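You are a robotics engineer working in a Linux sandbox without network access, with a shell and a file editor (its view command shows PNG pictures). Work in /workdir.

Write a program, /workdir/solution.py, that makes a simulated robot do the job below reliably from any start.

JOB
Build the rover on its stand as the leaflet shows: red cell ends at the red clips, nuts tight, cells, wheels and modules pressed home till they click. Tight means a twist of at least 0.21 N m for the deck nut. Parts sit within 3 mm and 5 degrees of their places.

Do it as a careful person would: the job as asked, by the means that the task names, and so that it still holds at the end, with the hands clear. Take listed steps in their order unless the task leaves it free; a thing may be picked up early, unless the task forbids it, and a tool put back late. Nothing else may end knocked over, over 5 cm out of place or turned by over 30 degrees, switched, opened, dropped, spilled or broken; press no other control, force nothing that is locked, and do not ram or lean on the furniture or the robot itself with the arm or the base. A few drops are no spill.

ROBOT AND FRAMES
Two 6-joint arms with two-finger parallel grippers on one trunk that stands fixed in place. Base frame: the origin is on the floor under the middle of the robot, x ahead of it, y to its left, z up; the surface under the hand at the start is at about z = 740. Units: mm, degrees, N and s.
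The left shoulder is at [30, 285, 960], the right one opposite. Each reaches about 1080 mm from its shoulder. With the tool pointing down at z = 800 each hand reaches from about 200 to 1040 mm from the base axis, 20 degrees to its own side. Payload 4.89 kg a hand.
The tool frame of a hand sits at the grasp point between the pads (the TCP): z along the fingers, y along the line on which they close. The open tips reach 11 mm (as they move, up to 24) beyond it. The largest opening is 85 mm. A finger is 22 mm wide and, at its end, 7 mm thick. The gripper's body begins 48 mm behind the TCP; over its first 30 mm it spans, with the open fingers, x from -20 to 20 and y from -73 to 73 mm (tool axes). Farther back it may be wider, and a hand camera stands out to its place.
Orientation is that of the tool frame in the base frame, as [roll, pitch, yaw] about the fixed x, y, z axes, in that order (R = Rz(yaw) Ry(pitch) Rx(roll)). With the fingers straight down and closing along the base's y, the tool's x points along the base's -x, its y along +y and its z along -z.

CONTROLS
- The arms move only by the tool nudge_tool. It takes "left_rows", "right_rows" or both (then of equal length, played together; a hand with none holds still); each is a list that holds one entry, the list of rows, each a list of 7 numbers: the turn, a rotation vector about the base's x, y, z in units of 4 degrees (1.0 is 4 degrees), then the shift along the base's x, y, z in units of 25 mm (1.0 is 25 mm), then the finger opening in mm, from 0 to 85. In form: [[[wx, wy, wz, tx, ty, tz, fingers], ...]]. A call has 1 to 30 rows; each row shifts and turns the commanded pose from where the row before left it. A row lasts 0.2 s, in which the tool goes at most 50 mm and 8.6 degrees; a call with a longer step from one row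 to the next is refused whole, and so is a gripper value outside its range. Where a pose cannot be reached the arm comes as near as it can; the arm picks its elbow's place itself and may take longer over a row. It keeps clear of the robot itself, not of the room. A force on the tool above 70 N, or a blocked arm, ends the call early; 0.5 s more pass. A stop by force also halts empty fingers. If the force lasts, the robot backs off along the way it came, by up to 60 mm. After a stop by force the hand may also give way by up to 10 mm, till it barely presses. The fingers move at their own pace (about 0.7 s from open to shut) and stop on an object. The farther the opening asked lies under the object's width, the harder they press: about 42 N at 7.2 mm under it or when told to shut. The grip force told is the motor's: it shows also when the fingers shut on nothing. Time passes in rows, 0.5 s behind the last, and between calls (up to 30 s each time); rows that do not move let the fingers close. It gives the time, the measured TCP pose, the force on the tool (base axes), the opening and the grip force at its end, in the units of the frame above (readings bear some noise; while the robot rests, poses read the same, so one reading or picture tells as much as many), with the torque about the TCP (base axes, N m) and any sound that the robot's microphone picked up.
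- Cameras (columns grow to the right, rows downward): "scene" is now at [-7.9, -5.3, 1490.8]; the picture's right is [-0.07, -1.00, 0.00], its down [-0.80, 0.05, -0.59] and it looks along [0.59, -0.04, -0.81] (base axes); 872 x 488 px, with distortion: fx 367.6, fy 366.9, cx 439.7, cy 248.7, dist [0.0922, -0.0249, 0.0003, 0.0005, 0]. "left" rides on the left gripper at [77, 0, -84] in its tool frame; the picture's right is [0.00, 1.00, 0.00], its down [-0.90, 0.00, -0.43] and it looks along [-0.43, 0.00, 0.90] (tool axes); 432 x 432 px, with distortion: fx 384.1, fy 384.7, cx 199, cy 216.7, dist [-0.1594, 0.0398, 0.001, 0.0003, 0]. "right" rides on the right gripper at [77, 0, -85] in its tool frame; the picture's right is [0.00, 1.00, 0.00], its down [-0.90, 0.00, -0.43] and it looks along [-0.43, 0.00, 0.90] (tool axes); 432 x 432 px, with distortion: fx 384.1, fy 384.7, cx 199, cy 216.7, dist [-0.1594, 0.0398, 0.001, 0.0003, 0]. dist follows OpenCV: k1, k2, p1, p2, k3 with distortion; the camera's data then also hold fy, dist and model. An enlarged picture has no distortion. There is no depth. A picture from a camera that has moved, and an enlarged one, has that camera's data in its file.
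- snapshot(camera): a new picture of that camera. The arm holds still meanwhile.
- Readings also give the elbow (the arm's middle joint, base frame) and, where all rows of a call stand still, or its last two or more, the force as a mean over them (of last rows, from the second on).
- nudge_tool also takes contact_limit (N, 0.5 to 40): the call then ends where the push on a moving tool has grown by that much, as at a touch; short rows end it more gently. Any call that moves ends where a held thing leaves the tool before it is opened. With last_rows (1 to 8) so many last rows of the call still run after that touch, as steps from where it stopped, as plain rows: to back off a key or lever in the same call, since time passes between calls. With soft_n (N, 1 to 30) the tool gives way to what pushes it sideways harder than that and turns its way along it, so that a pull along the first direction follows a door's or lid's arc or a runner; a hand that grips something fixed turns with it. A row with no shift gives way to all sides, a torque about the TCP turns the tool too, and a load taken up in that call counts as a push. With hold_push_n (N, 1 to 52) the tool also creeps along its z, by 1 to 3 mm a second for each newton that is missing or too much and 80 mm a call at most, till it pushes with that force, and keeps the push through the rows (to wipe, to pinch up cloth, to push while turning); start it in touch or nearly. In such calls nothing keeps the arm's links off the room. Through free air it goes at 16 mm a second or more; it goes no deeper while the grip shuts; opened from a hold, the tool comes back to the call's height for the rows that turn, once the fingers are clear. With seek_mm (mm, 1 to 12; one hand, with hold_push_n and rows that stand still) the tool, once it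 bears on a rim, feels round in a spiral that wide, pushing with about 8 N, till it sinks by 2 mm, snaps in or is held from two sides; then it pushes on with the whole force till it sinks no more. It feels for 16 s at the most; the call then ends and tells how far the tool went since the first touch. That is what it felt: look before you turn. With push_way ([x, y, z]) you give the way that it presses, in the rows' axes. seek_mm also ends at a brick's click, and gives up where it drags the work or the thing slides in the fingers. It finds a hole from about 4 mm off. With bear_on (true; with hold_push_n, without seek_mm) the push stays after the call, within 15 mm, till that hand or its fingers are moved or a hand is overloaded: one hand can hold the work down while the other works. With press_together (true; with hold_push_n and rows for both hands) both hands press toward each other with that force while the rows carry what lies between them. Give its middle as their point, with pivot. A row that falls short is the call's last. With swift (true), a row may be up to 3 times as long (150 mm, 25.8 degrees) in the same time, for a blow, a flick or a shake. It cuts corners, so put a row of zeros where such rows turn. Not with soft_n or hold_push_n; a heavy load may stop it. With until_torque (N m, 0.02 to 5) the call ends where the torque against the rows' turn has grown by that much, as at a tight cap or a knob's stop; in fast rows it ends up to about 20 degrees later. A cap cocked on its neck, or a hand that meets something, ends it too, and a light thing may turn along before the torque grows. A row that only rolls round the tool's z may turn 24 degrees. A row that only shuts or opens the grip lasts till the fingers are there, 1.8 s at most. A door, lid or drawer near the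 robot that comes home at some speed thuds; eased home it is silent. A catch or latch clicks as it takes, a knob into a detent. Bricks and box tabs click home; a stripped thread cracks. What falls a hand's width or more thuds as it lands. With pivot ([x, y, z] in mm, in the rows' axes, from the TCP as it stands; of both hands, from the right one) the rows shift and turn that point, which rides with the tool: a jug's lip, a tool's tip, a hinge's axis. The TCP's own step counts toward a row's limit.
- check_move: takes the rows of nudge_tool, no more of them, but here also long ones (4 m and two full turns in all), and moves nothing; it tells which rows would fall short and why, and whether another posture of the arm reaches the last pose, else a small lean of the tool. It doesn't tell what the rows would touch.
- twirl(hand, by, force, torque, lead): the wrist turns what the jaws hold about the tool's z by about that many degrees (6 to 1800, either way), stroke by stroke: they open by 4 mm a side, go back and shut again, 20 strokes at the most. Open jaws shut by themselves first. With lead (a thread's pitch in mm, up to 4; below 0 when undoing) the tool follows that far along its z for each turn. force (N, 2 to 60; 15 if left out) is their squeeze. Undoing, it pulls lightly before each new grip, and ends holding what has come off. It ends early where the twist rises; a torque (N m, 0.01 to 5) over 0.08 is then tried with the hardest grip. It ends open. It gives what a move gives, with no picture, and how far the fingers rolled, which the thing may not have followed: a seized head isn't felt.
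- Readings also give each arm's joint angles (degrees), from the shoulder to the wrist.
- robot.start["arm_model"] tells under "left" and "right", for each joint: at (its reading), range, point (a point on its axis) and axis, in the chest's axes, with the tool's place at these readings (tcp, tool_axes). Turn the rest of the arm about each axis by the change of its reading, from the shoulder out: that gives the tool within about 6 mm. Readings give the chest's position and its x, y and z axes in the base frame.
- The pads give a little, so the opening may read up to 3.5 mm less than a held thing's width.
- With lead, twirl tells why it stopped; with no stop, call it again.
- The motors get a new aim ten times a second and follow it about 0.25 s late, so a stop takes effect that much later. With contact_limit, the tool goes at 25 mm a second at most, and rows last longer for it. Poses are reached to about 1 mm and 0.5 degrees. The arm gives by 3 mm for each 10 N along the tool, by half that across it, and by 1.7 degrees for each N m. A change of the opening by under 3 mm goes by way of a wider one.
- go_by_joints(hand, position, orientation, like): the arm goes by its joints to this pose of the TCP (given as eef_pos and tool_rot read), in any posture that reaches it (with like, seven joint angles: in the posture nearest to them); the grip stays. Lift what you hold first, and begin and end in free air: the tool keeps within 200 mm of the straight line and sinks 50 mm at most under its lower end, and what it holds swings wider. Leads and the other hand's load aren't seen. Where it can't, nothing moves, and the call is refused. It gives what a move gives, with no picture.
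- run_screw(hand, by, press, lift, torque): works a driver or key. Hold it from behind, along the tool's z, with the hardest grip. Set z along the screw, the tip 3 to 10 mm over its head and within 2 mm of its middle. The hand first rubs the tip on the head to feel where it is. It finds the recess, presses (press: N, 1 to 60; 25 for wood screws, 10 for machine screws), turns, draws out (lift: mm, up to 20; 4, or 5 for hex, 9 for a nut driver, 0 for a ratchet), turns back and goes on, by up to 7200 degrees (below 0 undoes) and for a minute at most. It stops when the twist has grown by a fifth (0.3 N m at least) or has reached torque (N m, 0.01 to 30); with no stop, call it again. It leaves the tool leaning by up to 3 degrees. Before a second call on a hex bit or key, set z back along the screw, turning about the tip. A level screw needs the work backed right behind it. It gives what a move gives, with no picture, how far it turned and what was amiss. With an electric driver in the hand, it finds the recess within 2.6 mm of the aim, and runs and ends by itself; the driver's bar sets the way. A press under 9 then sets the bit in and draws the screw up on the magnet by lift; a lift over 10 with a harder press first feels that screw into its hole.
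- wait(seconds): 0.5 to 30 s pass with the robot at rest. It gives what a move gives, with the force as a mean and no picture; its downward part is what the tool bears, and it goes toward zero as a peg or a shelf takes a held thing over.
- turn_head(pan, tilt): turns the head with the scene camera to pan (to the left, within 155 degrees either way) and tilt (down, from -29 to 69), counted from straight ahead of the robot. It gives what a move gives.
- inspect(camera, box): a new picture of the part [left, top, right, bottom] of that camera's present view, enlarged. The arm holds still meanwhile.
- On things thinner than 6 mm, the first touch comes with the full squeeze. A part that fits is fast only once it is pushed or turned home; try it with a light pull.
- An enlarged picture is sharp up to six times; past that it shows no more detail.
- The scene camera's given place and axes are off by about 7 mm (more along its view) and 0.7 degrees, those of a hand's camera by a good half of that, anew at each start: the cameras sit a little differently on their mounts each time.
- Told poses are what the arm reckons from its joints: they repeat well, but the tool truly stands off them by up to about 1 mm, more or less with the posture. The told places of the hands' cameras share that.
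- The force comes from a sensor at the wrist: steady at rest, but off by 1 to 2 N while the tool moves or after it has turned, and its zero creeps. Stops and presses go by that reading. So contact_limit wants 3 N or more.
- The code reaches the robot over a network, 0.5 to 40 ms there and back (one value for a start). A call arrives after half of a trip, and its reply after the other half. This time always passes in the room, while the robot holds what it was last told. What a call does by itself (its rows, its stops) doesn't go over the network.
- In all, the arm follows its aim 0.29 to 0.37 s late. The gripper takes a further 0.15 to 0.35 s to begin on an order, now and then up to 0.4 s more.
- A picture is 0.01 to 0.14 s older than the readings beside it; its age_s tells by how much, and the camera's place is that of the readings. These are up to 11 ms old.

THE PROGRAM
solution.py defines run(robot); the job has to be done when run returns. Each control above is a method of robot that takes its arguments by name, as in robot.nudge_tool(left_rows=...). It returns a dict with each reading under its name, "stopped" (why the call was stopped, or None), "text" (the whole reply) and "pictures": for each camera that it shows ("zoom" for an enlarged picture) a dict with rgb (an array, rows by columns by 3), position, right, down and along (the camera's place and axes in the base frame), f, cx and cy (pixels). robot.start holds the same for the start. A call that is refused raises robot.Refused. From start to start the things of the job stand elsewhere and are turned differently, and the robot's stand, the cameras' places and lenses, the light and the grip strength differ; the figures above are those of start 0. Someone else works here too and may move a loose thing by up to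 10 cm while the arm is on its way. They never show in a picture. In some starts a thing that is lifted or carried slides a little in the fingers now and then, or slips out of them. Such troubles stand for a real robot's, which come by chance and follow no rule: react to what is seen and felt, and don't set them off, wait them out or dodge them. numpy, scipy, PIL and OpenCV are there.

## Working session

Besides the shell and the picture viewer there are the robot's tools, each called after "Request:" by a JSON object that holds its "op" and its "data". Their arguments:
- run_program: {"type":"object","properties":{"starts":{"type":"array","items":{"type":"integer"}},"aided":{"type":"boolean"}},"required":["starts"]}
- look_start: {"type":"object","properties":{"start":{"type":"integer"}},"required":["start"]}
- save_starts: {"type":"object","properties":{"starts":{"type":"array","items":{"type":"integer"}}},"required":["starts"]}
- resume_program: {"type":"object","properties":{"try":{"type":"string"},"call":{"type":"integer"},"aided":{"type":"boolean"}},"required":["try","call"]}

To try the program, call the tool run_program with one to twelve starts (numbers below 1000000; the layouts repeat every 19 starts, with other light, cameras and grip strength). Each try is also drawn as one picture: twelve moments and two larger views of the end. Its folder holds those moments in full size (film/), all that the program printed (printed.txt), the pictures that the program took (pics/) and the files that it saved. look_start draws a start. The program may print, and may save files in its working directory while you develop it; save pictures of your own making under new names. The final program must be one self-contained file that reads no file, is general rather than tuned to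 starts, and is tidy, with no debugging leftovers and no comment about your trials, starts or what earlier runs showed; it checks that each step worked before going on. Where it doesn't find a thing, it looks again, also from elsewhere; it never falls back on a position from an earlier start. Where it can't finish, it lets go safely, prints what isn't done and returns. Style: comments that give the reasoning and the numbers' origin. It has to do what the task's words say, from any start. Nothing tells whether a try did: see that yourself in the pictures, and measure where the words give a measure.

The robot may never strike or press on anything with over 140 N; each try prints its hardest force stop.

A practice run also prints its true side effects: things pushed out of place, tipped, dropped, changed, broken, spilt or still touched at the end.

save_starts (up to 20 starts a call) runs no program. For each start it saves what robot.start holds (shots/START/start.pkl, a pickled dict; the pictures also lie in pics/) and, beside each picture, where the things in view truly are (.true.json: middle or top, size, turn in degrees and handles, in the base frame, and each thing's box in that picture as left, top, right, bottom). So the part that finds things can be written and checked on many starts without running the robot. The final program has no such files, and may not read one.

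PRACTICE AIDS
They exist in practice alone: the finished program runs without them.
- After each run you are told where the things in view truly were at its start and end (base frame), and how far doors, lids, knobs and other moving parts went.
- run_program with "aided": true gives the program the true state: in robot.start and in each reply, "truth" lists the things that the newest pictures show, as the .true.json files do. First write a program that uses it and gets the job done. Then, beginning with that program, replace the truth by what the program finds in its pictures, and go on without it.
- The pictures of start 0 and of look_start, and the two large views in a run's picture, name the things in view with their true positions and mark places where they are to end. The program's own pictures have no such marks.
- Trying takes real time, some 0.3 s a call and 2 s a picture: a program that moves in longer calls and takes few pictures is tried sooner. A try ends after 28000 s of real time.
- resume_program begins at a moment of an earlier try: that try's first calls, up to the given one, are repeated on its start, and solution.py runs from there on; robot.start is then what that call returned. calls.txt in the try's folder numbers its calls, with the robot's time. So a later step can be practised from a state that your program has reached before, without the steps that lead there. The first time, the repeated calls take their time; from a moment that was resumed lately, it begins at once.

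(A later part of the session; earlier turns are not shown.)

View /workdir/tmp/v.png

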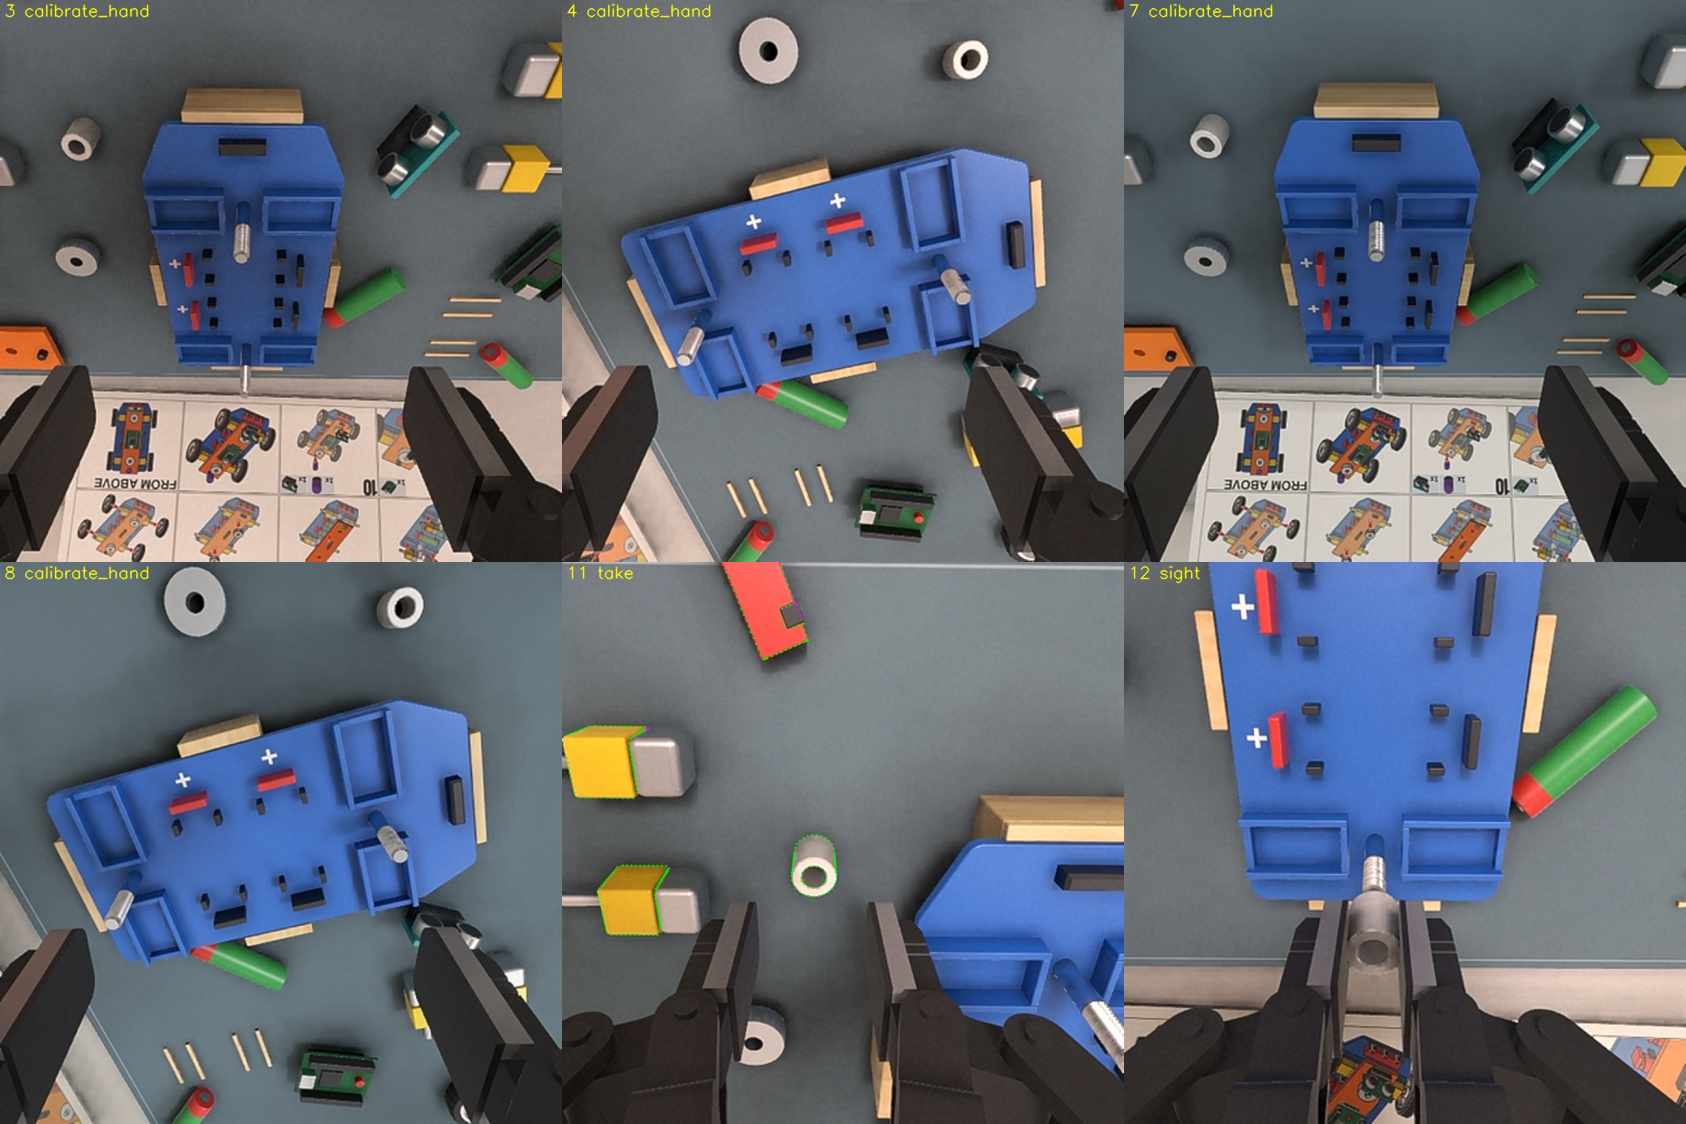

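```bash
cd /workdir && wc -l src/*.py dev/*.py && cat src/00_head.py src/10_models.py
```

```text
   204 src/00_head.py
   145 src/10_models.py
   329 src/20_vision.py
   176 src/30_bench.py
   167 src/40_arm.py
   205 src/50_plan.py
   251 src/60_build.py
    77 dev/debug.py
    44 dev/dims.py
    20 dev/e1.py
    34 dev/e2.py
    42 dev/e3.py
    17 dev/e4.py
    43 dev/kin0.py
    25 dev/load.py
     9 dev/show.py
     9 dev/t_ev.py
    31 dev/t_plan.py
    25 dev/t_survey.py
    22 dev/tri.py
    16 dev/view.py
    94 dev/x2_lib.py
    38 dev/x_lib.py
  2023 total
"""Build the rover on its stand, step by step as the leaflet shows.

Every part is modelled as a few boxes and cylinders.  The same models serve to find a part in a
picture, to measure how it sits in the fingers, to choose a grasp that hits nothing and to check
that it is home.  Lengths are in mm, angles in degrees, forces in N; poses are 4 x 4 matrices.
"""
import functools
import itertools

import cv2
import numpy as np
from scipy import fft
from scipy.spatial.transform import Rotation


# ---------------------------------------------------------------------------------- geometry

EX, EY, EZ = np.eye(3)


def unit(v):
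    return v / np.maximum(np.linalg.norm(v, axis=-1, keepdims=True), 1e-12)


def turn(vector):
    """The rotation matrix of a rotation vector in degrees."""
    return cv2.Rodrigues(np.radians(np.asarray(vector, float)))[0]


def turn_vector(rotation):
    return Rotation.from_matrix(rotation).as_rotvec(degrees=True)


def angle_between(a, b):
    return float(np.degrees(np.arctan2(np.linalg.norm(np.cross(a, b)), np.dot(a, b))))


def swing(a, b):
    """The shortest rotation that takes direction a to direction b."""
    return turn(unit(np.cross(a, b)) * angle_between(a, b))


def frame(place=(0, 0, 0), rotation=np.eye(3)):
    pose = np.eye(4)
    pose[:3, :3], pose[:3, 3] = rotation, place
    return pose


def inverse(pose):
    return frame(-pose[:3, :3].T @ pose[:3, 3], pose[:3, :3].T)


def apply(pose, points):
    points = np.asarray(points, float)
    return (pose[:3, :3] @ points.reshape(-1, 3).T + pose[:3, 3:]).T.reshape(points.shape)


def shifted(pose, shift):
    return frame(pose[:3, 3] + shift, pose[:3, :3])


def twisted(pose, twist):
    """The pose turned about its own origin and shifted; twist = (turn, shift) in its own axes."""
    return pose @ frame(twist[3:], turn(twist[:3]))


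def twist_between(a, b):
    step = inverse(a) @ b
    return np.r_[turn_vector(step[:3, :3]), step[:3, 3]]


def ramp(x, low, high):
    """0 at low, 1 at high, straight in between (high may be the smaller one)."""
    return np.clip((x - low) / (high - low), 0, 1)


# Paints.  METAL mirrors its surroundings and a HOLE shows what lies behind, so neither has a
# colour of its own; HAND marks the gripper, which only hides things.
(BLUE, RED, ORANGE, YELLOW, GREEN, TEAL, PURPLE, BLACK, WHITE, WOOD,
 METAL, HOLE, HAND, NOTHING) = range(14)


BOX_EDGES = [(axis, np.insert(signs, axis, 0)) for axis in range(3) for signs in itertools.product((-1, 1), (-1, 1))]


class Solid:
    """A union of painted boxes and cylinders (a cylinder's axis is its own z)."""

    def __init__(self, poses, halves, rounds, paints):
        self.poses, self.halves = np.array(poses, float), np.array(halves, float)
        self.rounds, self.paints = np.array(rounds, bool), np.array(paints, int)

    def __add__(self, other):
        if not isinstance(other, Solid):                # the zero of an empty sum
            return self
        return Solid(*(np.concatenate([a, b]) for a, b in zip(self.columns(), other.columns())))

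    __radd__ = __add__

    def __len__(self):
        return len(self.paints)

    def columns(self):
        return self.poses, self.halves, self.rounds, self.paints

    def at(self, pose):
        return Solid(pose @ self.poses, self.halves, self.rounds, self.paints)

    def only(self, keep):
        return Solid(*(column[keep] for column in self.columns()))

    def local(self, vectors):
        """These vectors in each piece's own axes: an array of pieces x 3 x vectors."""
        axes = self.poses[:, :3, :3].transpose(0, 2, 1).reshape(-1, 3)
        return (np.float32(axes) @ np.float32(vectors).T).reshape(len(self), 3, len(vectors))

    def centres(self, origin):
        """Where each piece lies as seen from the origin, in its own axes."""
        return np.float32(self.poses[:, :3, :3].transpose(0, 2, 1) @ (self.poses[:, :3, 3] - origin)[..., None])

    def distances(self, points):
        """Signed distance of each point (columns) from each piece (rows)."""
        local, r = self.local(points) - self.centres(0), self.rounds
        local[r, 0] = np.sqrt(local[r, 0] ** 2 + local[r, 1] ** 2)
        out = np.abs(local) - np.float32(self.halves)[..., None]
        out[r, 1] = -1e3
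        return np.sqrt((np.maximum(out, 0) ** 2).sum(1)) + np.minimum(out.max(1), 0)

    def near(self, point, reach):
        return self.only(self.distances(np.array([point], float))[:, 0] < reach)

    def cast(self, eye, rays):
        """For each unit ray from the eye: how far it gets, and the piece it hits (-1: none)."""
        centre, way, r = self.centres(eye), self.local(rays), self.rounds
        way[np.abs(way) < 1e-7] = 1e-7
        halves = np.float32(self.halves)[..., None]
        middle, half = centre / way, halves / np.abs(way)       # where it is between each pair of faces
        (cx, cy), (wx, wy) = centre[r, :2].transpose(1, 0, 2), way[r, :2].transpose(1, 0, 2)
        square = wx * wx + wy * wy
        chord = (halves[r, 0] ** 2 - (cx * wy - cy * wx) ** 2 / square) / square
        middle[r, 0] = middle[r, 1] = (cx * wx + cy * wy) / square
        half[r, 0] = half[r, 1] = np.sign(chord) * np.sqrt(np.abs(chord))
        enter, leave = (middle - half).max(1), (middle + half).min(1)
        enter[(enter >= leave) | (enter < 0)] = np.inf
        depth = enter.min(0)
        return depth, np.where(np.isfinite(depth), (enter == depth).argmax(0), -1)

    def edges(self, eye, gap):
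        """Points a gap apart on all edges and outlines, their tangents and their pieces."""
        found = []
        for k, (pose, half, is_round, _) in enumerate(zip(*self.columns())):
            lines = []
            if is_round:
                angles = np.linspace(0, 2 * np.pi, max(12, int(2 * np.pi * half[0] / gap)), False)
                ring = np.stack([np.cos(angles), np.sin(angles), 0 * angles], 1)
                view = apply(inverse(pose), eye)
                for end in (-1, 1) if half[2] > 0.2 else (1,):
                    found.append((pose, k, ring * half[0] + EZ * end * half[2], ring[:, [1, 0, 2]] * (-1, 1, 0)))
                if np.hypot(*view[:2]) > half[0]:
                    for side in (-1, 1):
                        a = np.arctan2(view[1], view[0]) + side * np.arccos(half[0] / np.hypot(*view[:2]))
                        lines.append((2, half[0] * np.array([np.cos(a), np.sin(a), 0])))
            else:
                lines = [(axis, half * signs) for axis, signs in BOX_EDGES]
            for axis, middle in lines:
                length = 2 * half[axis] - 1.4           # corners are rounded, so stay off them
                if length > 0:
                    count = int(length / gap) + 1
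                    along = (np.arange(count) + 0.5 - count / 2) * length / count
                    way = np.tile(np.eye(3)[axis], (count, 1))
                    found.append((pose, k, middle + along[:, None] * way, way))
        return (np.concatenate([apply(pose, p) for pose, _, p, _ in found]),
                np.concatenate([t @ pose[:3, :3].T for pose, _, _, t in found]),
                np.concatenate([np.full(len(p), k) for _, k, p, _ in found]))

    def skin(self, gap):
        """Points about a gap apart all over the surface."""
        found = []
        for pose, half, is_round, _ in zip(*self.columns()):
            grid = np.stack(np.meshgrid(*(np.linspace(-1, 1, int(2 * h / gap) + 2) for h in half)), -1)
            grid = grid[np.abs(grid).max(-1) == 1]
            if is_round:
                grid[:, :2] = unit(grid[:, :2]) * np.abs(grid[:, :2]).max(1, keepdims=True)
            found.append(apply(pose, grid * half))
        points = np.concatenate(found)
        return points[self.distances(points).min(0) > -0.5]


def box(x, y, z, paint):
    """A box from its three ranges; a single number stands for a range about zero."""
    low, high = np.array([(-r, r) if np.isscalar(r) else sorted(r) for r in (x, y, z)], float).T
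    return Solid([frame((low + high) / 2)], [(high - low) / 2], [False], [paint])


def rod(start, end, radius, paint):
    start, end = np.array(start, float), np.array(end, float)
    way = unit(end - start)
    rotation = swing(EZ, way if way[2] >= 0 else -way)
    return Solid([frame((start + end) / 2, rotation)],
                 [(radius, radius, np.linalg.norm(end - start) / 2)], [True], [paint])


def post(z, radius, paint, x=0, y=0):
    return rod((x, y, z[0]), (x, y, z[1]), radius, paint)


# ------------------------------------------------------------------------------------ the kit
# All sizes were measured on the kit itself.  The rover's frame has its origin on top of the
# chassis plate, midway between the studs, with x to the rear and y to the left.  A part's own
# frame has the rover's axes once it is fitted.

MAT_Z, TABLE_Z = -31, -41
PLATE_HEIGHT = 740 - TABLE_Z        # first guess, from the table's height; a touch settles it
STUD_X, CELL_X, POCKET_Y = 66, 22, 32
STUD_TOP, DECK_Z, DECK_TOP = 44, 20, 26


def chassis_model():
    model = (box((-84, 95), 55, (-5, 0), BLUE) + box((-115, -84), 39.5, (-5, 0), BLUE)
             + box((-108.2, -102.2), 12, (0, 6.3), BLACK))
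    for a, b in itertools.product((-1, 1), (-1, 1)):
        if a > 0:                                       # the nose's slanted sides
            model += box(17, (0, -b * 13), (-5, 0), BLUE).at(frame((-99.3, b * 47.4, 0), turn(EZ * b * 26)))
        model += box((a * CELL_X - 8.8, a * CELL_X + 8.8), (b * 33.4, b * 37), (0, 12.5), RED if b < 0 else BLACK)
        pocket = box(10.4, (-21.2, -18.4), (0, 7), BLUE) + box(10.4, (18.4, 21.2), (0, 7), BLUE)
        for c in (-1, 1):
            model += box((a * CELL_X + c * 9.6, a * CELL_X + c * 12.4), (b * 20.1, b * 25.9), (0, 8.5), BLACK)
            pocket += box((c * 10.4, c * 13.2), 21.2, (0, 7.5), BLUE)
        model += pocket.at(frame((a * STUD_X, b * POCKET_Y, 0)))
    for x in (-STUD_X, STUD_X):
        model += post((0, 20.5), 4, BLUE, x) + post((20.5, STUD_TOP - 1), 4, WHITE, x)
    return model


CHASSIS = chassis_model()
STAND = (box((-121, 101), 30, (MAT_Z, -5), WOOD) + box(20, 61.5, (MAT_Z, -5), WOOD)
         + box((-121, -115.5), 30, (-5, -1), WOOD) + box((95.5, 101), 30, (-5, -1), WOOD)
         + box(20, (55.5, 61.5), (-5, -1), WOOD) + box(20, (-61.5, -55.5), (-5, -1), WOOD))
# The table, the mat, and the wooden strips on which the cells and the deck are laid out.
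MAT = box((-200, 160), 430, (TABLE_Z, MAT_Z), NOTHING)
FLOOR = (box(900, 1200, (TABLE_Z - 30, TABLE_Z), NOTHING) + MAT
         + sum(box((x - 1.5, x + 1.5), (160, 200), (MAT_Z, MAT_Z + 3), WOOD) for x in (41, 59, 96, 114))
         + sum(box((68, 132), (y - 4, y + 4), (MAT_Z, MAT_Z + 8), WOOD) for y in (-235, -305)))
# The leaflet is an A3 board that leans back; its frame's origin is the middle of its foot.
LEAFLET = box((0, 5), 211, (0, 300), WHITE)
LEAFLET_LEAN, LEAFLET_COLUMNS, LEAFLET_ROWS = 30, (-202, -101, 0, 101, 202), (5, 95, 184.5, 272.5)


def spins(axis, count):
    return [frame(rotation=turn(axis * 360 * k / count)) for k in range(count)]


def both_ends(z, radius, paint):
    return post((z - 0.02, z), radius, paint) + post((-z, 0.02 - z), radius, paint)


class Kind:
    """One kind of part.

    key is the paint that gives it away.  ups are its axes that may point up as it lies, the
    usual one first.  axis is the one it is round about, if any, and twins are the turns that
    leave it unchanged.  Each grip is (point, closing direction, width, and the most and the least
    that the fingertips may reach past the point), the best grip first.
    """

    def __init__(self, name, count, solid, key, ups, grips, axis=None, twins=(np.eye(4),)):
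        self.name, self.count, self.solid, self.key = name, count, solid, key
        self.ups, self.grips, self.axis, self.twins = ups, grips, axis, np.array(twins)
        self.paints = np.unique(np.where(solid.paints == METAL, WHITE, solid.paints))
        self.ends_differ = len(twins) < 48
        self.skin = solid.skin(3)
        self.middle = (self.skin.min(0) + self.skin.max(0)) / 2
        self.radius = np.linalg.norm(self.skin - self.middle, axis=1).max()

    def resting(self, up, yaw, spot):
        """The pose with that axis up, its middle over the spot and its lowest point level with it."""
        rotation = turn(EZ * yaw) @ (swing(up, EZ) if up[2] > -1 else turn(EX * 180))
        middle = rotation @ self.middle
        return frame(spot - np.array([middle[0], middle[1], (self.skin @ rotation[2]).min()]), rotation)


FLIPS = spins(EX, 2)
SPACER = Kind('spacer', 2, post((-9.95, 9.95), 8, WHITE) + both_ends(10, 4.4, HOLE), WHITE, (EZ, EX),
              [((0, 0, 5), EY, 16, 6, 3), ((0, 0, 0), EY, 16, 6, 2)], EZ,
              [s @ f for f in FLIPS for s in spins(EZ, 24)])
NUT = Kind('nut', 2, post((-6.9, 6.9), 13.8, METAL) + both_ends(6.95, 13.8, WHITE) + both_ends(7, 4.35, HOLE),
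           WHITE, (EZ, EX), [((0, 0, 2), EY, 28, 4, 0)], EZ, [s @ f for f in FLIPS for s in spins(EZ, 24)])
WHEEL = Kind('wheel', 4, post((-7, 7), 27.7, BLACK) + post((-7.9, 7.9), 24, BLACK)
             + both_ends(7.95, 20.3, WHITE) + both_ends(8, 3.2, HOLE), BLACK, (EZ, EX),
             [((0, 0, 0), EY, 56, 6, 0)], EZ, [s @ f for f in FLIPS for s in spins(EZ, 24)])
CELL = Kind('cell', 2, rod((0, -20, 0), (0, 32.2, 0), 9, GREEN) + rod((0, -32.2, 0), (0, -20, 0), 9, RED),
            GREEN, (EZ,), [((0, y, 0), EX, 18, 6, 3) for y in (0, 7, -7, 20, -20)] + [((0, 0, 0), EY, 65, 6, 0)], EY, spins(EY, 24))
MOTOR = Kind('motor', 4, box(9.8, (-2.6, 17.9), 9.8, YELLOW) + box(9.5, (-18, -2.6), 9.5, METAL)
             + rod((0, 17.9, 0), (0, 38.5, 0), 2.9, METAL), YELLOW, (EZ, EY),
             [((0, 2, 4), EX, 20, 7, 2)], twins=spins(EY, 4))
LINE = Kind('line sensor', 1, box(7.5, 28, (0, 10.7), RED)
            + sum(box((-8.4, -3), (y - 3, y + 3), (2.5, 11.4), BLACK) for y in (-20, 0, 20)),
            RED, (EZ, EX, -EX, -EZ), [((0, 0, 6), EY, 56, 3, 0)] + [((0, y, 6), EX, 16, 3, 0) for y in (0, 18, -18)])
DECK = Kind('deck', 1, box(103, 27, (0, 5.6), ORANGE) + box((-97, -91), 9, (5.6, 12.2), BLACK)
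            + box(16, 2.9, (5.6, 12.2), BLACK) + post((5.6, 12.2), 4, BLACK, 94)
            + sum(post((5.6, 5.65), 4.5, HOLE, x) for x in (-STUD_X, STUD_X)), ORANGE, (EZ,),
            [((x, 0, 3), EY, 54, 6, 1) for x in (0, 30, -30, 60, -60)])
BOARD = Kind('controller', 1, box(27.8, 21.8, (11, 13.5), GREEN) + box(21, 13, (0, 11), BLACK)
             + box(24, (16.2, 21.8), (13.5, 21), BLACK) + box(24, (-21.8, -16.2), (13.5, 21), BLACK)
             + box((-4, 12), 8, (13.5, 16), BLACK) + box((17.2, 28), 6.9, (13.5, 20), METAL)
             + box((17.2, 28), 6.9, (20, 20.05), WHITE) + post((13.5, 17.5), 3.5, RED, -17.8),
             GREEN, (EZ, -EZ, EY, -EY), [((0, 0, 15), EY, 44, 8, 2), ((0, 0, 13), EX, 56, 6, 2)])
SONAR = Kind('sonar', 1, box((1, 5), 22.8, (11.5, 33.8), TEAL) + box(7.3, 15.9, (0, 10.7), BLACK)
             + sum(rod((-7.8, y, 23), (1, y, 23), 7.8, METAL) + rod((-7.85, y, 23), (-7.8, y, 23), 6.7, BLACK)
                   for y in (-13, 13)),
             TEAL, (EZ, -EX, EX), [((3, 0, 23), EY, 46, 8, 2), ((-1.4, 0, 23), EX, 13, 6, 2)])
BEACON = Kind('beacon', 1, post((0, 7.4), 7.8, BLACK) + post((7.4, 22), 8, PURPLE) + post((22, 24.3), 7.2, PURPLE)
              + post((24.3, 25.6), 5, PURPLE), PURPLE, (EZ, EX), [((0, 0, 14), EY, 16, 8, 2)], EZ, spins(EZ, 24))
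PLATE = Kind('chassis', 1, CHASSIS, BLUE, (EZ,), [])
# Parts with a telling colour come first: once found, they can't be taken for a plain one.
KINDS = (DECK, MOTOR, CELL, BOARD, LINE, SONAR, BEACON, WHEEL, NUT, SPACER)


def fingertip(width):
    """How far the tips reach past the TCP: they swing on 57.5 mm links, 11 mm when wide open."""
    return np.sqrt(57.5 ** 2 - (width / 2 - 5.7) ** 2) - 33.2


def fingers(width):
    """The two fingers in the tool's frame; the first two pieces are their pads."""
    half, tip = width / 2, fingertip(width)

    def link(a, b, across):
        a, b = np.array([0, *a]), np.array([0, *b])
        return box(across, 6, np.linalg.norm(b - a) / 2 + 3, HAND).at(frame((a + b) / 2, swing(EZ, b - a)))

    pad = box(11, (half, half + 7.5), (tip - 37.5, tip), HAND)
    back = box(8.5, (half + 7.5, half + 13), (tip - 40, tip - 6), HAND)
    links = (link((half + 8, tip - 42), (half + 25, tip - 51), 14)
             + link((half + 25, tip - 51), (64 + width / 20, -72 - width / 7), 14)
             + link((half + 7, tip - 45), (13, -77), 19.5))
    return sum(piece + piece.at(frame(rotation=turn(EZ * 180))) for piece in (pad, back, links))


# The gripper's body, the wrist, the camera and the plug opposite it.
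PALM = (box(18, 22, (-92, -50), HAND) + box(20, 42, (-92, -68), HAND) + post((-140, -88), 38, HAND)
        + post((-290, -140), 45, HAND) + box((30, 98), 17, (-125, -79), HAND) + box((-56, -30), 19, (-127, -78), HAND))


@functools.lru_cache(None)
def hand_model(width):
    """The whole hand at that opening, as a solid and as points on its surface."""
    solid = fingers(width)
    return solid + PALM, np.concatenate([solid.only(slice(2)).skin(3.7), solid.only(slice(2, None)).skin(7), PALM.skin(16)])
```

```bash
cd /workdir && cat src/20_vision.py
```

```text
# ------------------------------------------------------------------------------------ vision

MAT_COLOUR = np.array([0.80, 0.92, 1.0])        # the mat's slate blue in neutral light
# Hue, its tolerance and the saturation from which each coloured paint counts.  Sheen pales
# a paint to about half of its saturation; the mat's stays under 0.35.
HUES = {BLUE: (218, 16, 0.40), RED: (358, 12, 0.38), ORANGE: (25, 9, 0.45), YELLOW: (52, 11, 0.40),
        GREEN: (135, 22, 0.28), TEAL: (179, 12, 0.40), PURPLE: (274, 22, 0.28), WOOD: (39, 10, 0.18)}


class View:
    """An undistorted picture with its camera, white-balanced and scaled by the mat's brightness."""

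    def __init__(self, picture, mount=np.eye(4), gains=np.ones(3), hands=None):
        axes = np.array([picture['right'], picture['down'], picture['along']]).T
        self.told = frame(picture['position'], Rotation.from_matrix(axes).as_matrix())
        self.pose = self.told @ mount
        self.f, self.centre = picture['f'], np.array([picture['cx'], picture['cy']])
        self.raw, self.hands = picture['rgb'], hands
        self.size = np.array(self.raw.shape[1::-1])
        self.over_mat = np.ones(self.raw.shape[:2], np.float32)
        self.balance(gains)

    def balance(self, gains):
        self.image = cv2.GaussianBlur(self.raw.astype(np.float32), (0, 0), 0.7) * np.float32(gains / 255)
        self.hsv = cv2.cvtColor(self.image, cv2.COLOR_RGB2HSV)
        self.maps = {}
        hue, saturation, value = self.hsv.transpose(2, 0, 1)
        mat = (np.abs(hue - 203) < 25) & (saturation > 0.1) & (saturation < 0.33) & (value > 0.25)
        self.level = float(np.percentile(value[mat], 60)) if mat.mean() > 0.04 else 0.52

    @property
    def eye(self):
        return self.pose[:3, 3]

    def project(self, points):
        local = apply(inverse(self.pose), points)
        return local[..., :2] / np.maximum(local[..., 2:], 1) * self.f + self.centre

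    def rays(self, pixels):
        plane = (np.asarray(pixels, float) - self.centre) / self.f
        return unit(np.concatenate([plane, np.ones_like(plane[..., :1])], -1)) @ self.pose[:3, :3].T

    def on_level(self, pixels, z):
        rays = self.rays(pixels)
        return self.eye + rays * ((z - self.eye[2]) / np.minimum(rays[..., 2:], -1e-3))

    def inside(self, pixels, margin=0):
        within = (pixels >= margin) & (pixels <= self.size - 1 - margin)
        return within[..., 0] & within[..., 1]

    def scale(self, point):
        """Pixels per mm at that point."""
        return self.f / max(apply(inverse(self.pose), point)[2], 1)

    def fineness(self):
        """Pixels per mm on the mat, in the middle of the picture."""
        return max(0.5, self.scale(self.on_level(self.size / 2, PLATE_HEIGHT + MAT_Z)))

    def set_mat(self, mat):
        """Note which pixels have the mat behind them: only there does white tell anything."""
        coarse = np.stack(np.meshgrid(*(np.arange(1, n, 3) for n in self.size)), -1)
        local = apply(inverse(mat.poses[0]), self.on_level(coarse, mat.poses[0, 2, 3] + mat.halves[0, 2]))
        within = (np.abs(local[..., :2]) < mat.halves[0, :2] - 2).all(-1)
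        self.over_mat = cv2.resize(np.float32(within), tuple(map(int, self.size)))

    def telling(self, paint):
        """For each pixel, 1 if finding that paint there means something."""
        return self.over_mat if paint == WHITE else np.ones_like(self.over_mat)

    def oddness(self):
        """How unlike each pixel is to all that lie 22 mm from it: 1 on a small thing, 0 along an edge."""
        if NOTHING not in self.maps:
            value = cv2.GaussianBlur(self.hsv[..., 2], (0, 0), self.fineness())
            reach, least = int(22 * self.fineness()), np.inf
            padded = np.pad(value, reach, 'edge')
            for angle in np.radians(np.arange(0, 360, 6)):
                row, column = (reach + round(reach * part) for part in (np.sin(angle), np.cos(angle)))
                least = np.minimum(least, np.abs(padded[row:, column:][:self.size[1], :self.size[0]] - value))
            self.maps[NOTHING] = np.float32(ramp(least / self.level, 0.01, 0.06))
        return self.maps[NOTHING]

    def likeness(self, paint):
        """For each pixel, from 0 to 1, how well it passes for that paint."""
        if paint not in self.maps:
            hue, saturation, value = self.hsv.transpose(2, 0, 1)
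            bright = value / self.level
            if paint in HUES:
                middle, tolerance, pale = HUES[paint]
                off = np.abs((hue - middle + 180) % 360 - 180)
                like = (ramp(off, 1.7 * tolerance, tolerance) * ramp(saturation, pale - 0.08, pale + 0.06)
                        * ramp(bright, 0.15, 0.3))
            elif paint == BLACK:
                chroma = saturation * bright
                like = ramp(bright, 0.95, 0.6) * np.maximum(ramp(chroma, 0.2, 0.1), ramp(bright, 0.65, 0.4))
            elif paint == WHITE:
                warm = np.abs(hue - 203) > 45                   # the mat is always bluish
                like = ramp(bright, 0.7, 1.0) * ramp(saturation, np.where(warm, 0.26, 0.17), np.where(warm, 0.16, 0.09))
            elif paint == HOLE:                                 # darker than what lies within 5 mm
                size = 2 * int(5 * self.fineness()) + 1
                like = ramp(value / np.maximum(cv2.dilate(value, np.ones((size, size))), 0.01), 0.9, 0.65)
            else:
                like = np.full_like(hue, 0.5)
            self.maps[paint] = like.astype(np.float32)
        return self.maps[paint]


def sample(image, pixels):
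    pixels = pixels.astype(np.float32)
    return cv2.remap(image, pixels[..., 0], pixels[..., 1], cv2.INTER_LINEAR, borderMode=cv2.BORDER_REPLICATE)


class Outline:
    """The colour borders that a solid should show in a view, and where the picture has them.

    shift is how far (pixels, along normals) each border really lies from where it is expected,
    weight how clear it is, and slope the change of shift per mm that its point moves.
    """

    def __init__(self, view, solid, reach, others=None):
        scale = view.scale(solid.poses[:, :3, 3].mean(0))
        points, tangents, pieces = solid.edges(view.eye, max(1.0, 4 / scale))
        pixels = view.project(points)
        along = unit(view.project(points + 0.1 * tangents) - pixels)
        normals = np.stack([-along[:, 1], along[:, 0]], 1)
        keep = view.inside(pixels, 3)
        scene = sum(s for s in (solid, others, view.hands) if s is not None)
        distance = np.linalg.norm(points - view.eye, axis=1)
        keep[keep] = scene.cast(view.eye, view.rays(pixels[keep]))[0] > distance[keep] - 0.6
        points, pixels, normals, along, pieces = (a[keep] for a in (points, pixels, normals, along, pieces))
        hits = [scene.cast(view.eye, view.rays(pixels + side * 0.3 * scale * normals))[1] for side in (-1, 1)]
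        paints = [np.where(hit < 0, NOTHING, scene.paints[hit]) for hit in hits]
        keep = (((hits[0] == pieces) | (hits[1] == pieces)) & (paints[0] != paints[1])
                & (np.minimum(*paints) < METAL))
        if view.hands is not None:                      # stay well off the fingers' outline
            for side in (-1, 1):
                beside = view.rays(pixels + side * (1.0 * scale + 2) * normals)
                keep &= view.hands.cast(view.eye, beside)[1] < 0
        self.points, self.pixels, self.normals, self.pieces = (a[keep] for a in (points, pixels, normals, pieces))
        self.paints, self.scale = [p[keep] for p in paints], scale
        self.slope = np.stack([((view.project(self.points + 0.1 * axis) - self.pixels) * self.normals).sum(1) / 0.1
                               for axis in np.eye(3)], 1)
        self.shift = self.weight = np.zeros(0)
        if keep.any():
            self.search(view, along[keep], max(2.5, reach * scale))

    def search(self, view, along, reach):
        side = 3                                        # the colours are read this many pixels off
        steps = np.arange(-int(reach) - side - 1, int(reach) + side + 2)
        line = self.pixels[:, None] + steps[None, :, None] * self.normals[:, None]
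        colours = sum(sample(view.image, line + k * along[:, None]) for k in (-1.3, 0, 1.3)) / 3
        strength = np.linalg.norm(np.gradient(colours, axis=1), axis=2) / view.level
        fits = np.ones_like(strength)
        for paint in np.unique(self.paints):
            if paint < METAL:
                like = sample(view.likeness(paint), line)
                for sign, paints in zip((-1, 1), self.paints):
                    own, across = np.roll(like, -sign * side, 1), np.roll(like, sign * side, 1)
                    fits[paints == paint] *= ((0.08 + 0.92 * own) * (1 - 0.6 * across))[paints == paint]
        peak = (strength >= np.roll(strength, 1, 1)) & (strength > np.roll(strength, -1, 1)) & (np.abs(steps) <= reach)
        clear = peak * np.sqrt(fits) * strength / (strength + 0.06)
        best = (clear * np.exp(-0.7 * (steps / reach) ** 2)).argmax(1).clip(1, len(steps) - 2)
        rows = np.arange(len(best))
        before, top, after = (strength[rows, best + k] for k in (-1, 0, 1))
        self.shift = steps[best] + np.clip(0.5 * (after - before) / np.maximum(2 * top - before - after, 1e-6), -1, 1)
        self.weight = clear[rows, best] * view.inside(self.pixels + self.shift[:, None] * self.normals, 2)

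    def equations(self, pose, reach):
        """Weighted rows of "a twist of that pose moves each border to where it is seen"."""
        local, slope = apply(inverse(pose), self.points), self.slope @ pose[:3, :3]
        jacobian = np.hstack([np.radians(np.cross(local, slope)), slope])
        # Single borders are good to about 0.3 pixels or 0.1 mm, but neighbours err alike.
        error = 3 * np.hypot(0.3, 0.1 * self.scale)
        weight = self.weight / np.sqrt(1 + (self.shift / max(0.6, 0.4 * reach * self.scale)) ** 2) / error
        return jacobian * weight[:, None], self.shift * weight

    def agreement(self):
        """How much of the expected outline is there, from 0 to about 0.8."""
        return self.weight * np.exp(-0.5 * (self.shift / np.hypot(0.9, 0.3 * self.scale)) ** 2)


def fit(views, solid, pose, spread, reaches=(4, 2.5, 1.5, 1, 0.7), others=None):
    """Move a solid from a guessed pose onto its outline in the views; give the pose and the match.

    spread is how far the guess may be off (turns, then shifts, in the pose's own axes) or a
    6 x 6 matrix that takes a twist to its size in such units.
    """
    guess, stiffness = pose, np.diag(1 / np.array(spread, float)) if np.ndim(spread) == 1 else spread
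    for reach in reaches:
        outlines = [Outline(view, solid.at(pose), reach, others) for view in views]
        rows = [o.equations(pose, reach) for o in outlines] + [(stiffness, stiffness @ twist_between(pose, guess))]
        pose = twisted(pose, np.linalg.lstsq(*(np.concatenate(r) for r in zip(*rows)), rcond=None)[0])
    seen = np.concatenate([Outline(view, solid.at(pose), reaches[-1], others).agreement() for view in views])
    return pose, float(seen.sum() / (len(seen) + 5))


def patch(view, point, radius, fineness):
    """A square grid of pixels round a point, with so many to the mm."""
    count = int(radius * fineness)
    steps = np.arange(-count, count + 1) * view.scale(point) / fineness
    return view.project(point) + np.stack(np.meshgrid(steps, steps), -1)


def in_sight(view, pixels, distance, others):
    """Which of these pixels are in the picture, with nothing known nearer than that distance."""
    free = view.inside(pixels)
    for solid in (others, view.hands):
        if solid is not None and len(solid):
            depth = solid.cast(view.eye, view.rays(pixels).reshape(-1, 3))[0].reshape(free.shape)
            free &= depth > distance
    return free


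def drawn(view, solid, pixels):
    """The paint and the distance of the solid in each of these pixels."""
    rays = view.rays(pixels).reshape(-1, 3)
    depth, piece = solid.cast(view.eye, rays)
    paints = np.where(piece < 0, NOTHING, solid.paints[piece])
    metal = np.flatnonzero(paints == METAL)             # it looks white where it mirrors the ceiling
    paints[metal[solid.distances(view.eye + rays[metal] * depth[metal, None] + EZ).min(0) > 0.7]] = WHITE
    return paints.reshape(pixels.shape[:2]), depth.reshape(pixels.shape[:2])


def rim(paints, width):
    """A band of that many pixels round what is drawn, one pixel off it."""
    inside = np.uint8(paints != NOTHING)
    return cv2.dilate(inside, np.ones((2 * width + 3,) * 2)) > cv2.dilate(inside, np.ones((3, 3)))


def shown(view, kind, pose, others):
    """The share of a part at that pose that the view would show."""
    pixels = patch(view, apply(pose, kind.middle), kind.radius, 12 / kind.radius)
    paints, depth = drawn(view, kind.solid.at(pose), pixels)
    return (in_sight(view, pixels, depth - 1, others) & (paints != NOTHING)).sum() / max(1, (paints != NOTHING).sum())


def colour_match(view, kind, pose, others):
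    """From 0 to 1: each paint is where it should be, and the key paint ends where the part does."""
    middle = apply(pose, kind.middle)
    pixels = patch(view, middle, kind.radius + 5, min(1.5, 60 / kind.radius))
    paints, depth = drawn(view, kind.solid.at(pose), pixels)
    free = in_sight(view, pixels, np.where(paints == NOTHING, np.linalg.norm(middle - view.eye), depth - 1), others)
    sums = np.array([(sample(view.likeness(p), pixels)[(paints == p) & free].sum(), ((paints == p) & free).sum())
                     for p in kind.paints])
    if sums[:, 1].sum() < 0.15 * (paints != NOTHING).sum():
        return 0.0
    shares = np.sqrt(sums[:, 1])                        # small paints count for more than their area
    found = (sums[:, 0] / np.maximum(sums[:, 1], 1)) @ shares / shares.sum()
    beyond = sample(view.likeness(kind.key) * (0.3 + 0.7 * view.telling(kind.key)), pixels)[rim(paints, 3) & free]
    return float(found * (1 - (0.4 if kind.key == BLACK else 0.8) * beyond.sum() / (len(beyond) + 1)))


def guesses(view, kind, spot, slack, others):
    """Resting poses within slack of a spot on the floor that suit the colours best, best first."""
    fineness = min(0.9, 28 / kind.radius)
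    point = spot + EZ * min(kind.radius, 12)
    wide, narrow = (patch(view, point, kind.radius + 7 + extra, fineness) for extra in (slack, 0))
    free = in_sight(view, wide, np.linalg.norm(point - view.eye) + 10, others)
    blur = 0.3 * view.scale(point) / fineness
    size, places = (fft.next_fast_len(len(wide), True),) * 2, len(wide) - len(narrow) + 1
    telling = {p: sample(view.telling(p), wide) * free for p in kind.paints}
    seen = {p: sample(cv2.GaussianBlur(view.likeness(p), (0, 0), blur), wide) * telling[p] for p in kind.paints}
    shade = sample(cv2.GaussianBlur(view.hsv[..., 2], (0, 0), blur), wide) / view.level
    borders = ramp(np.hypot(*np.gradient(shade)), 0.01, 0.06) * free
    # A paint counts for a pose where it is seen and against it where not.  The key paint counts
    # against it on the rim, and a change of shade for it on the borders between its paints.
    spectra = fft.rfft2(np.float32([2 * seen[p] - 0.8 * telling[p] for p in seen]
                                   + [-0.5 * seen[kind.key], borders - cv2.GaussianBlur(borders, (0, 0), 3)]), size)
    found = []
    for up in kind.ups:
        is_round = kind.axis is not None and abs(up @ kind.axis) > 0.5
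        best = []
        for yaw in [0] if is_round else np.arange(0, 360, 6 if kind.radius > 60 else 15):
            pose = kind.resting(up, yaw, spot)
            paints = drawn(view, kind.solid.at(pose), narrow)[0]
            lines = cv2.morphologyEx(np.uint8(paints), cv2.MORPH_GRADIENT, cv2.getStructuringElement(cv2.MORPH_CROSS, (3, 3)))
            stencils = fft.rfft2(np.float32([paints == p for p in seen] + [rim(paints, 2), lines > 0]), size)
            score = fft.irfft2((spectra * stencils.conj()).sum(0), size)[:places, :places]
            row, column = np.array(np.unravel_index(score.argmax(), score.shape)) + len(narrow) // 2
            best.append((score.max(), yaw, shifted(pose, view.on_level(wide[row, column], point[2]) - point)))
        first = max(best, key=lambda b: b[0])
        # A part that is nearly alike from both ends needs the opposite heading tried as well.
        back = [b for b in best if abs((b[1] - first[1]) % 360 - 180) < 40 and kind.ends_differ]
        found += [first] + ([max(back, key=lambda b: b[0])] if back else [])
    found.sort(key=lambda b: -b[0])
    return [pose for top, _, pose in found[:4] if top > max(0, 0.6 * found[0][0])]


def stiffness_of(pose, kind, spread):
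    """The matrix for fit from a spread given in the axes that the pose is given in."""
    own = np.zeros((6, 6))
    own[:3, :3] = own[3:, 3:] = pose[:3, :3]
    stiffness = own / np.array(spread)[:, None]
    return stiffness if kind.axis is None else np.vstack([stiffness, np.r_[kind.axis, 0, 0, 0]])


def resting_spread(pose, kind, tilt, lift):
    """For a part that lies on something: tilt and lift say how firmly."""
    return stiffness_of(pose, kind, (tilt, tilt, 10, 6, 6, lift))


def held_spread(pose, kind):
    """For a part held at that pose in the tool's frame: it can only slide along the pads and turn between them."""
    return stiffness_of(pose, kind, (1, 5, 1, 3, 0.7, 2))


def settle(views, kind, pose, others, spread, reaches=(4, 2.5, 1.5, 1, 0.7)):
    """Fit a part in the views; give its pose and a score that is about 0.3 to 0.7 if it is there."""
    pose, edges = fit(views, kind.solid, pose, spread, reaches, others)
    colours = [c for c in (colour_match(view, kind, pose, others) for view in views) if c > 0]
    return pose, edges * float(np.mean(colours or [0]))


def blobs(view, kind, others):
    """The pixels round which there is most of the kind's key paint, not counting known things."""
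    shrink = 0.4 / view.fineness()
    like = view.likeness(kind.key) * view.telling(kind.key)
    if kind.key == WHITE:
        like = like + view.oddness() * (1 - view.over_mat)
    like = cv2.resize(like, None, None, shrink, shrink, cv2.INTER_AREA)
    pixels = (np.stack(np.meshgrid(*map(np.arange, like.shape[::-1])), -1) + 0.5) / shrink - 0.5
    some = like > 0.1
    if some.any():
        like[some] *= in_sight(view, pixels[some][None], 1e6, others)[0]
    size = 0.4 * min(0.5 * kind.radius, 22)
    peaks = cv2.GaussianBlur(like, (0, 0), size) - 0.8 * cv2.GaussianBlur(like, (0, 0), 3 * size)
    top = (peaks == cv2.dilate(peaks, np.ones((2 * int(size) + 3,) * 2))) & (peaks > 0.025)
    return pixels[top][np.argsort(-peaks[top])]
```

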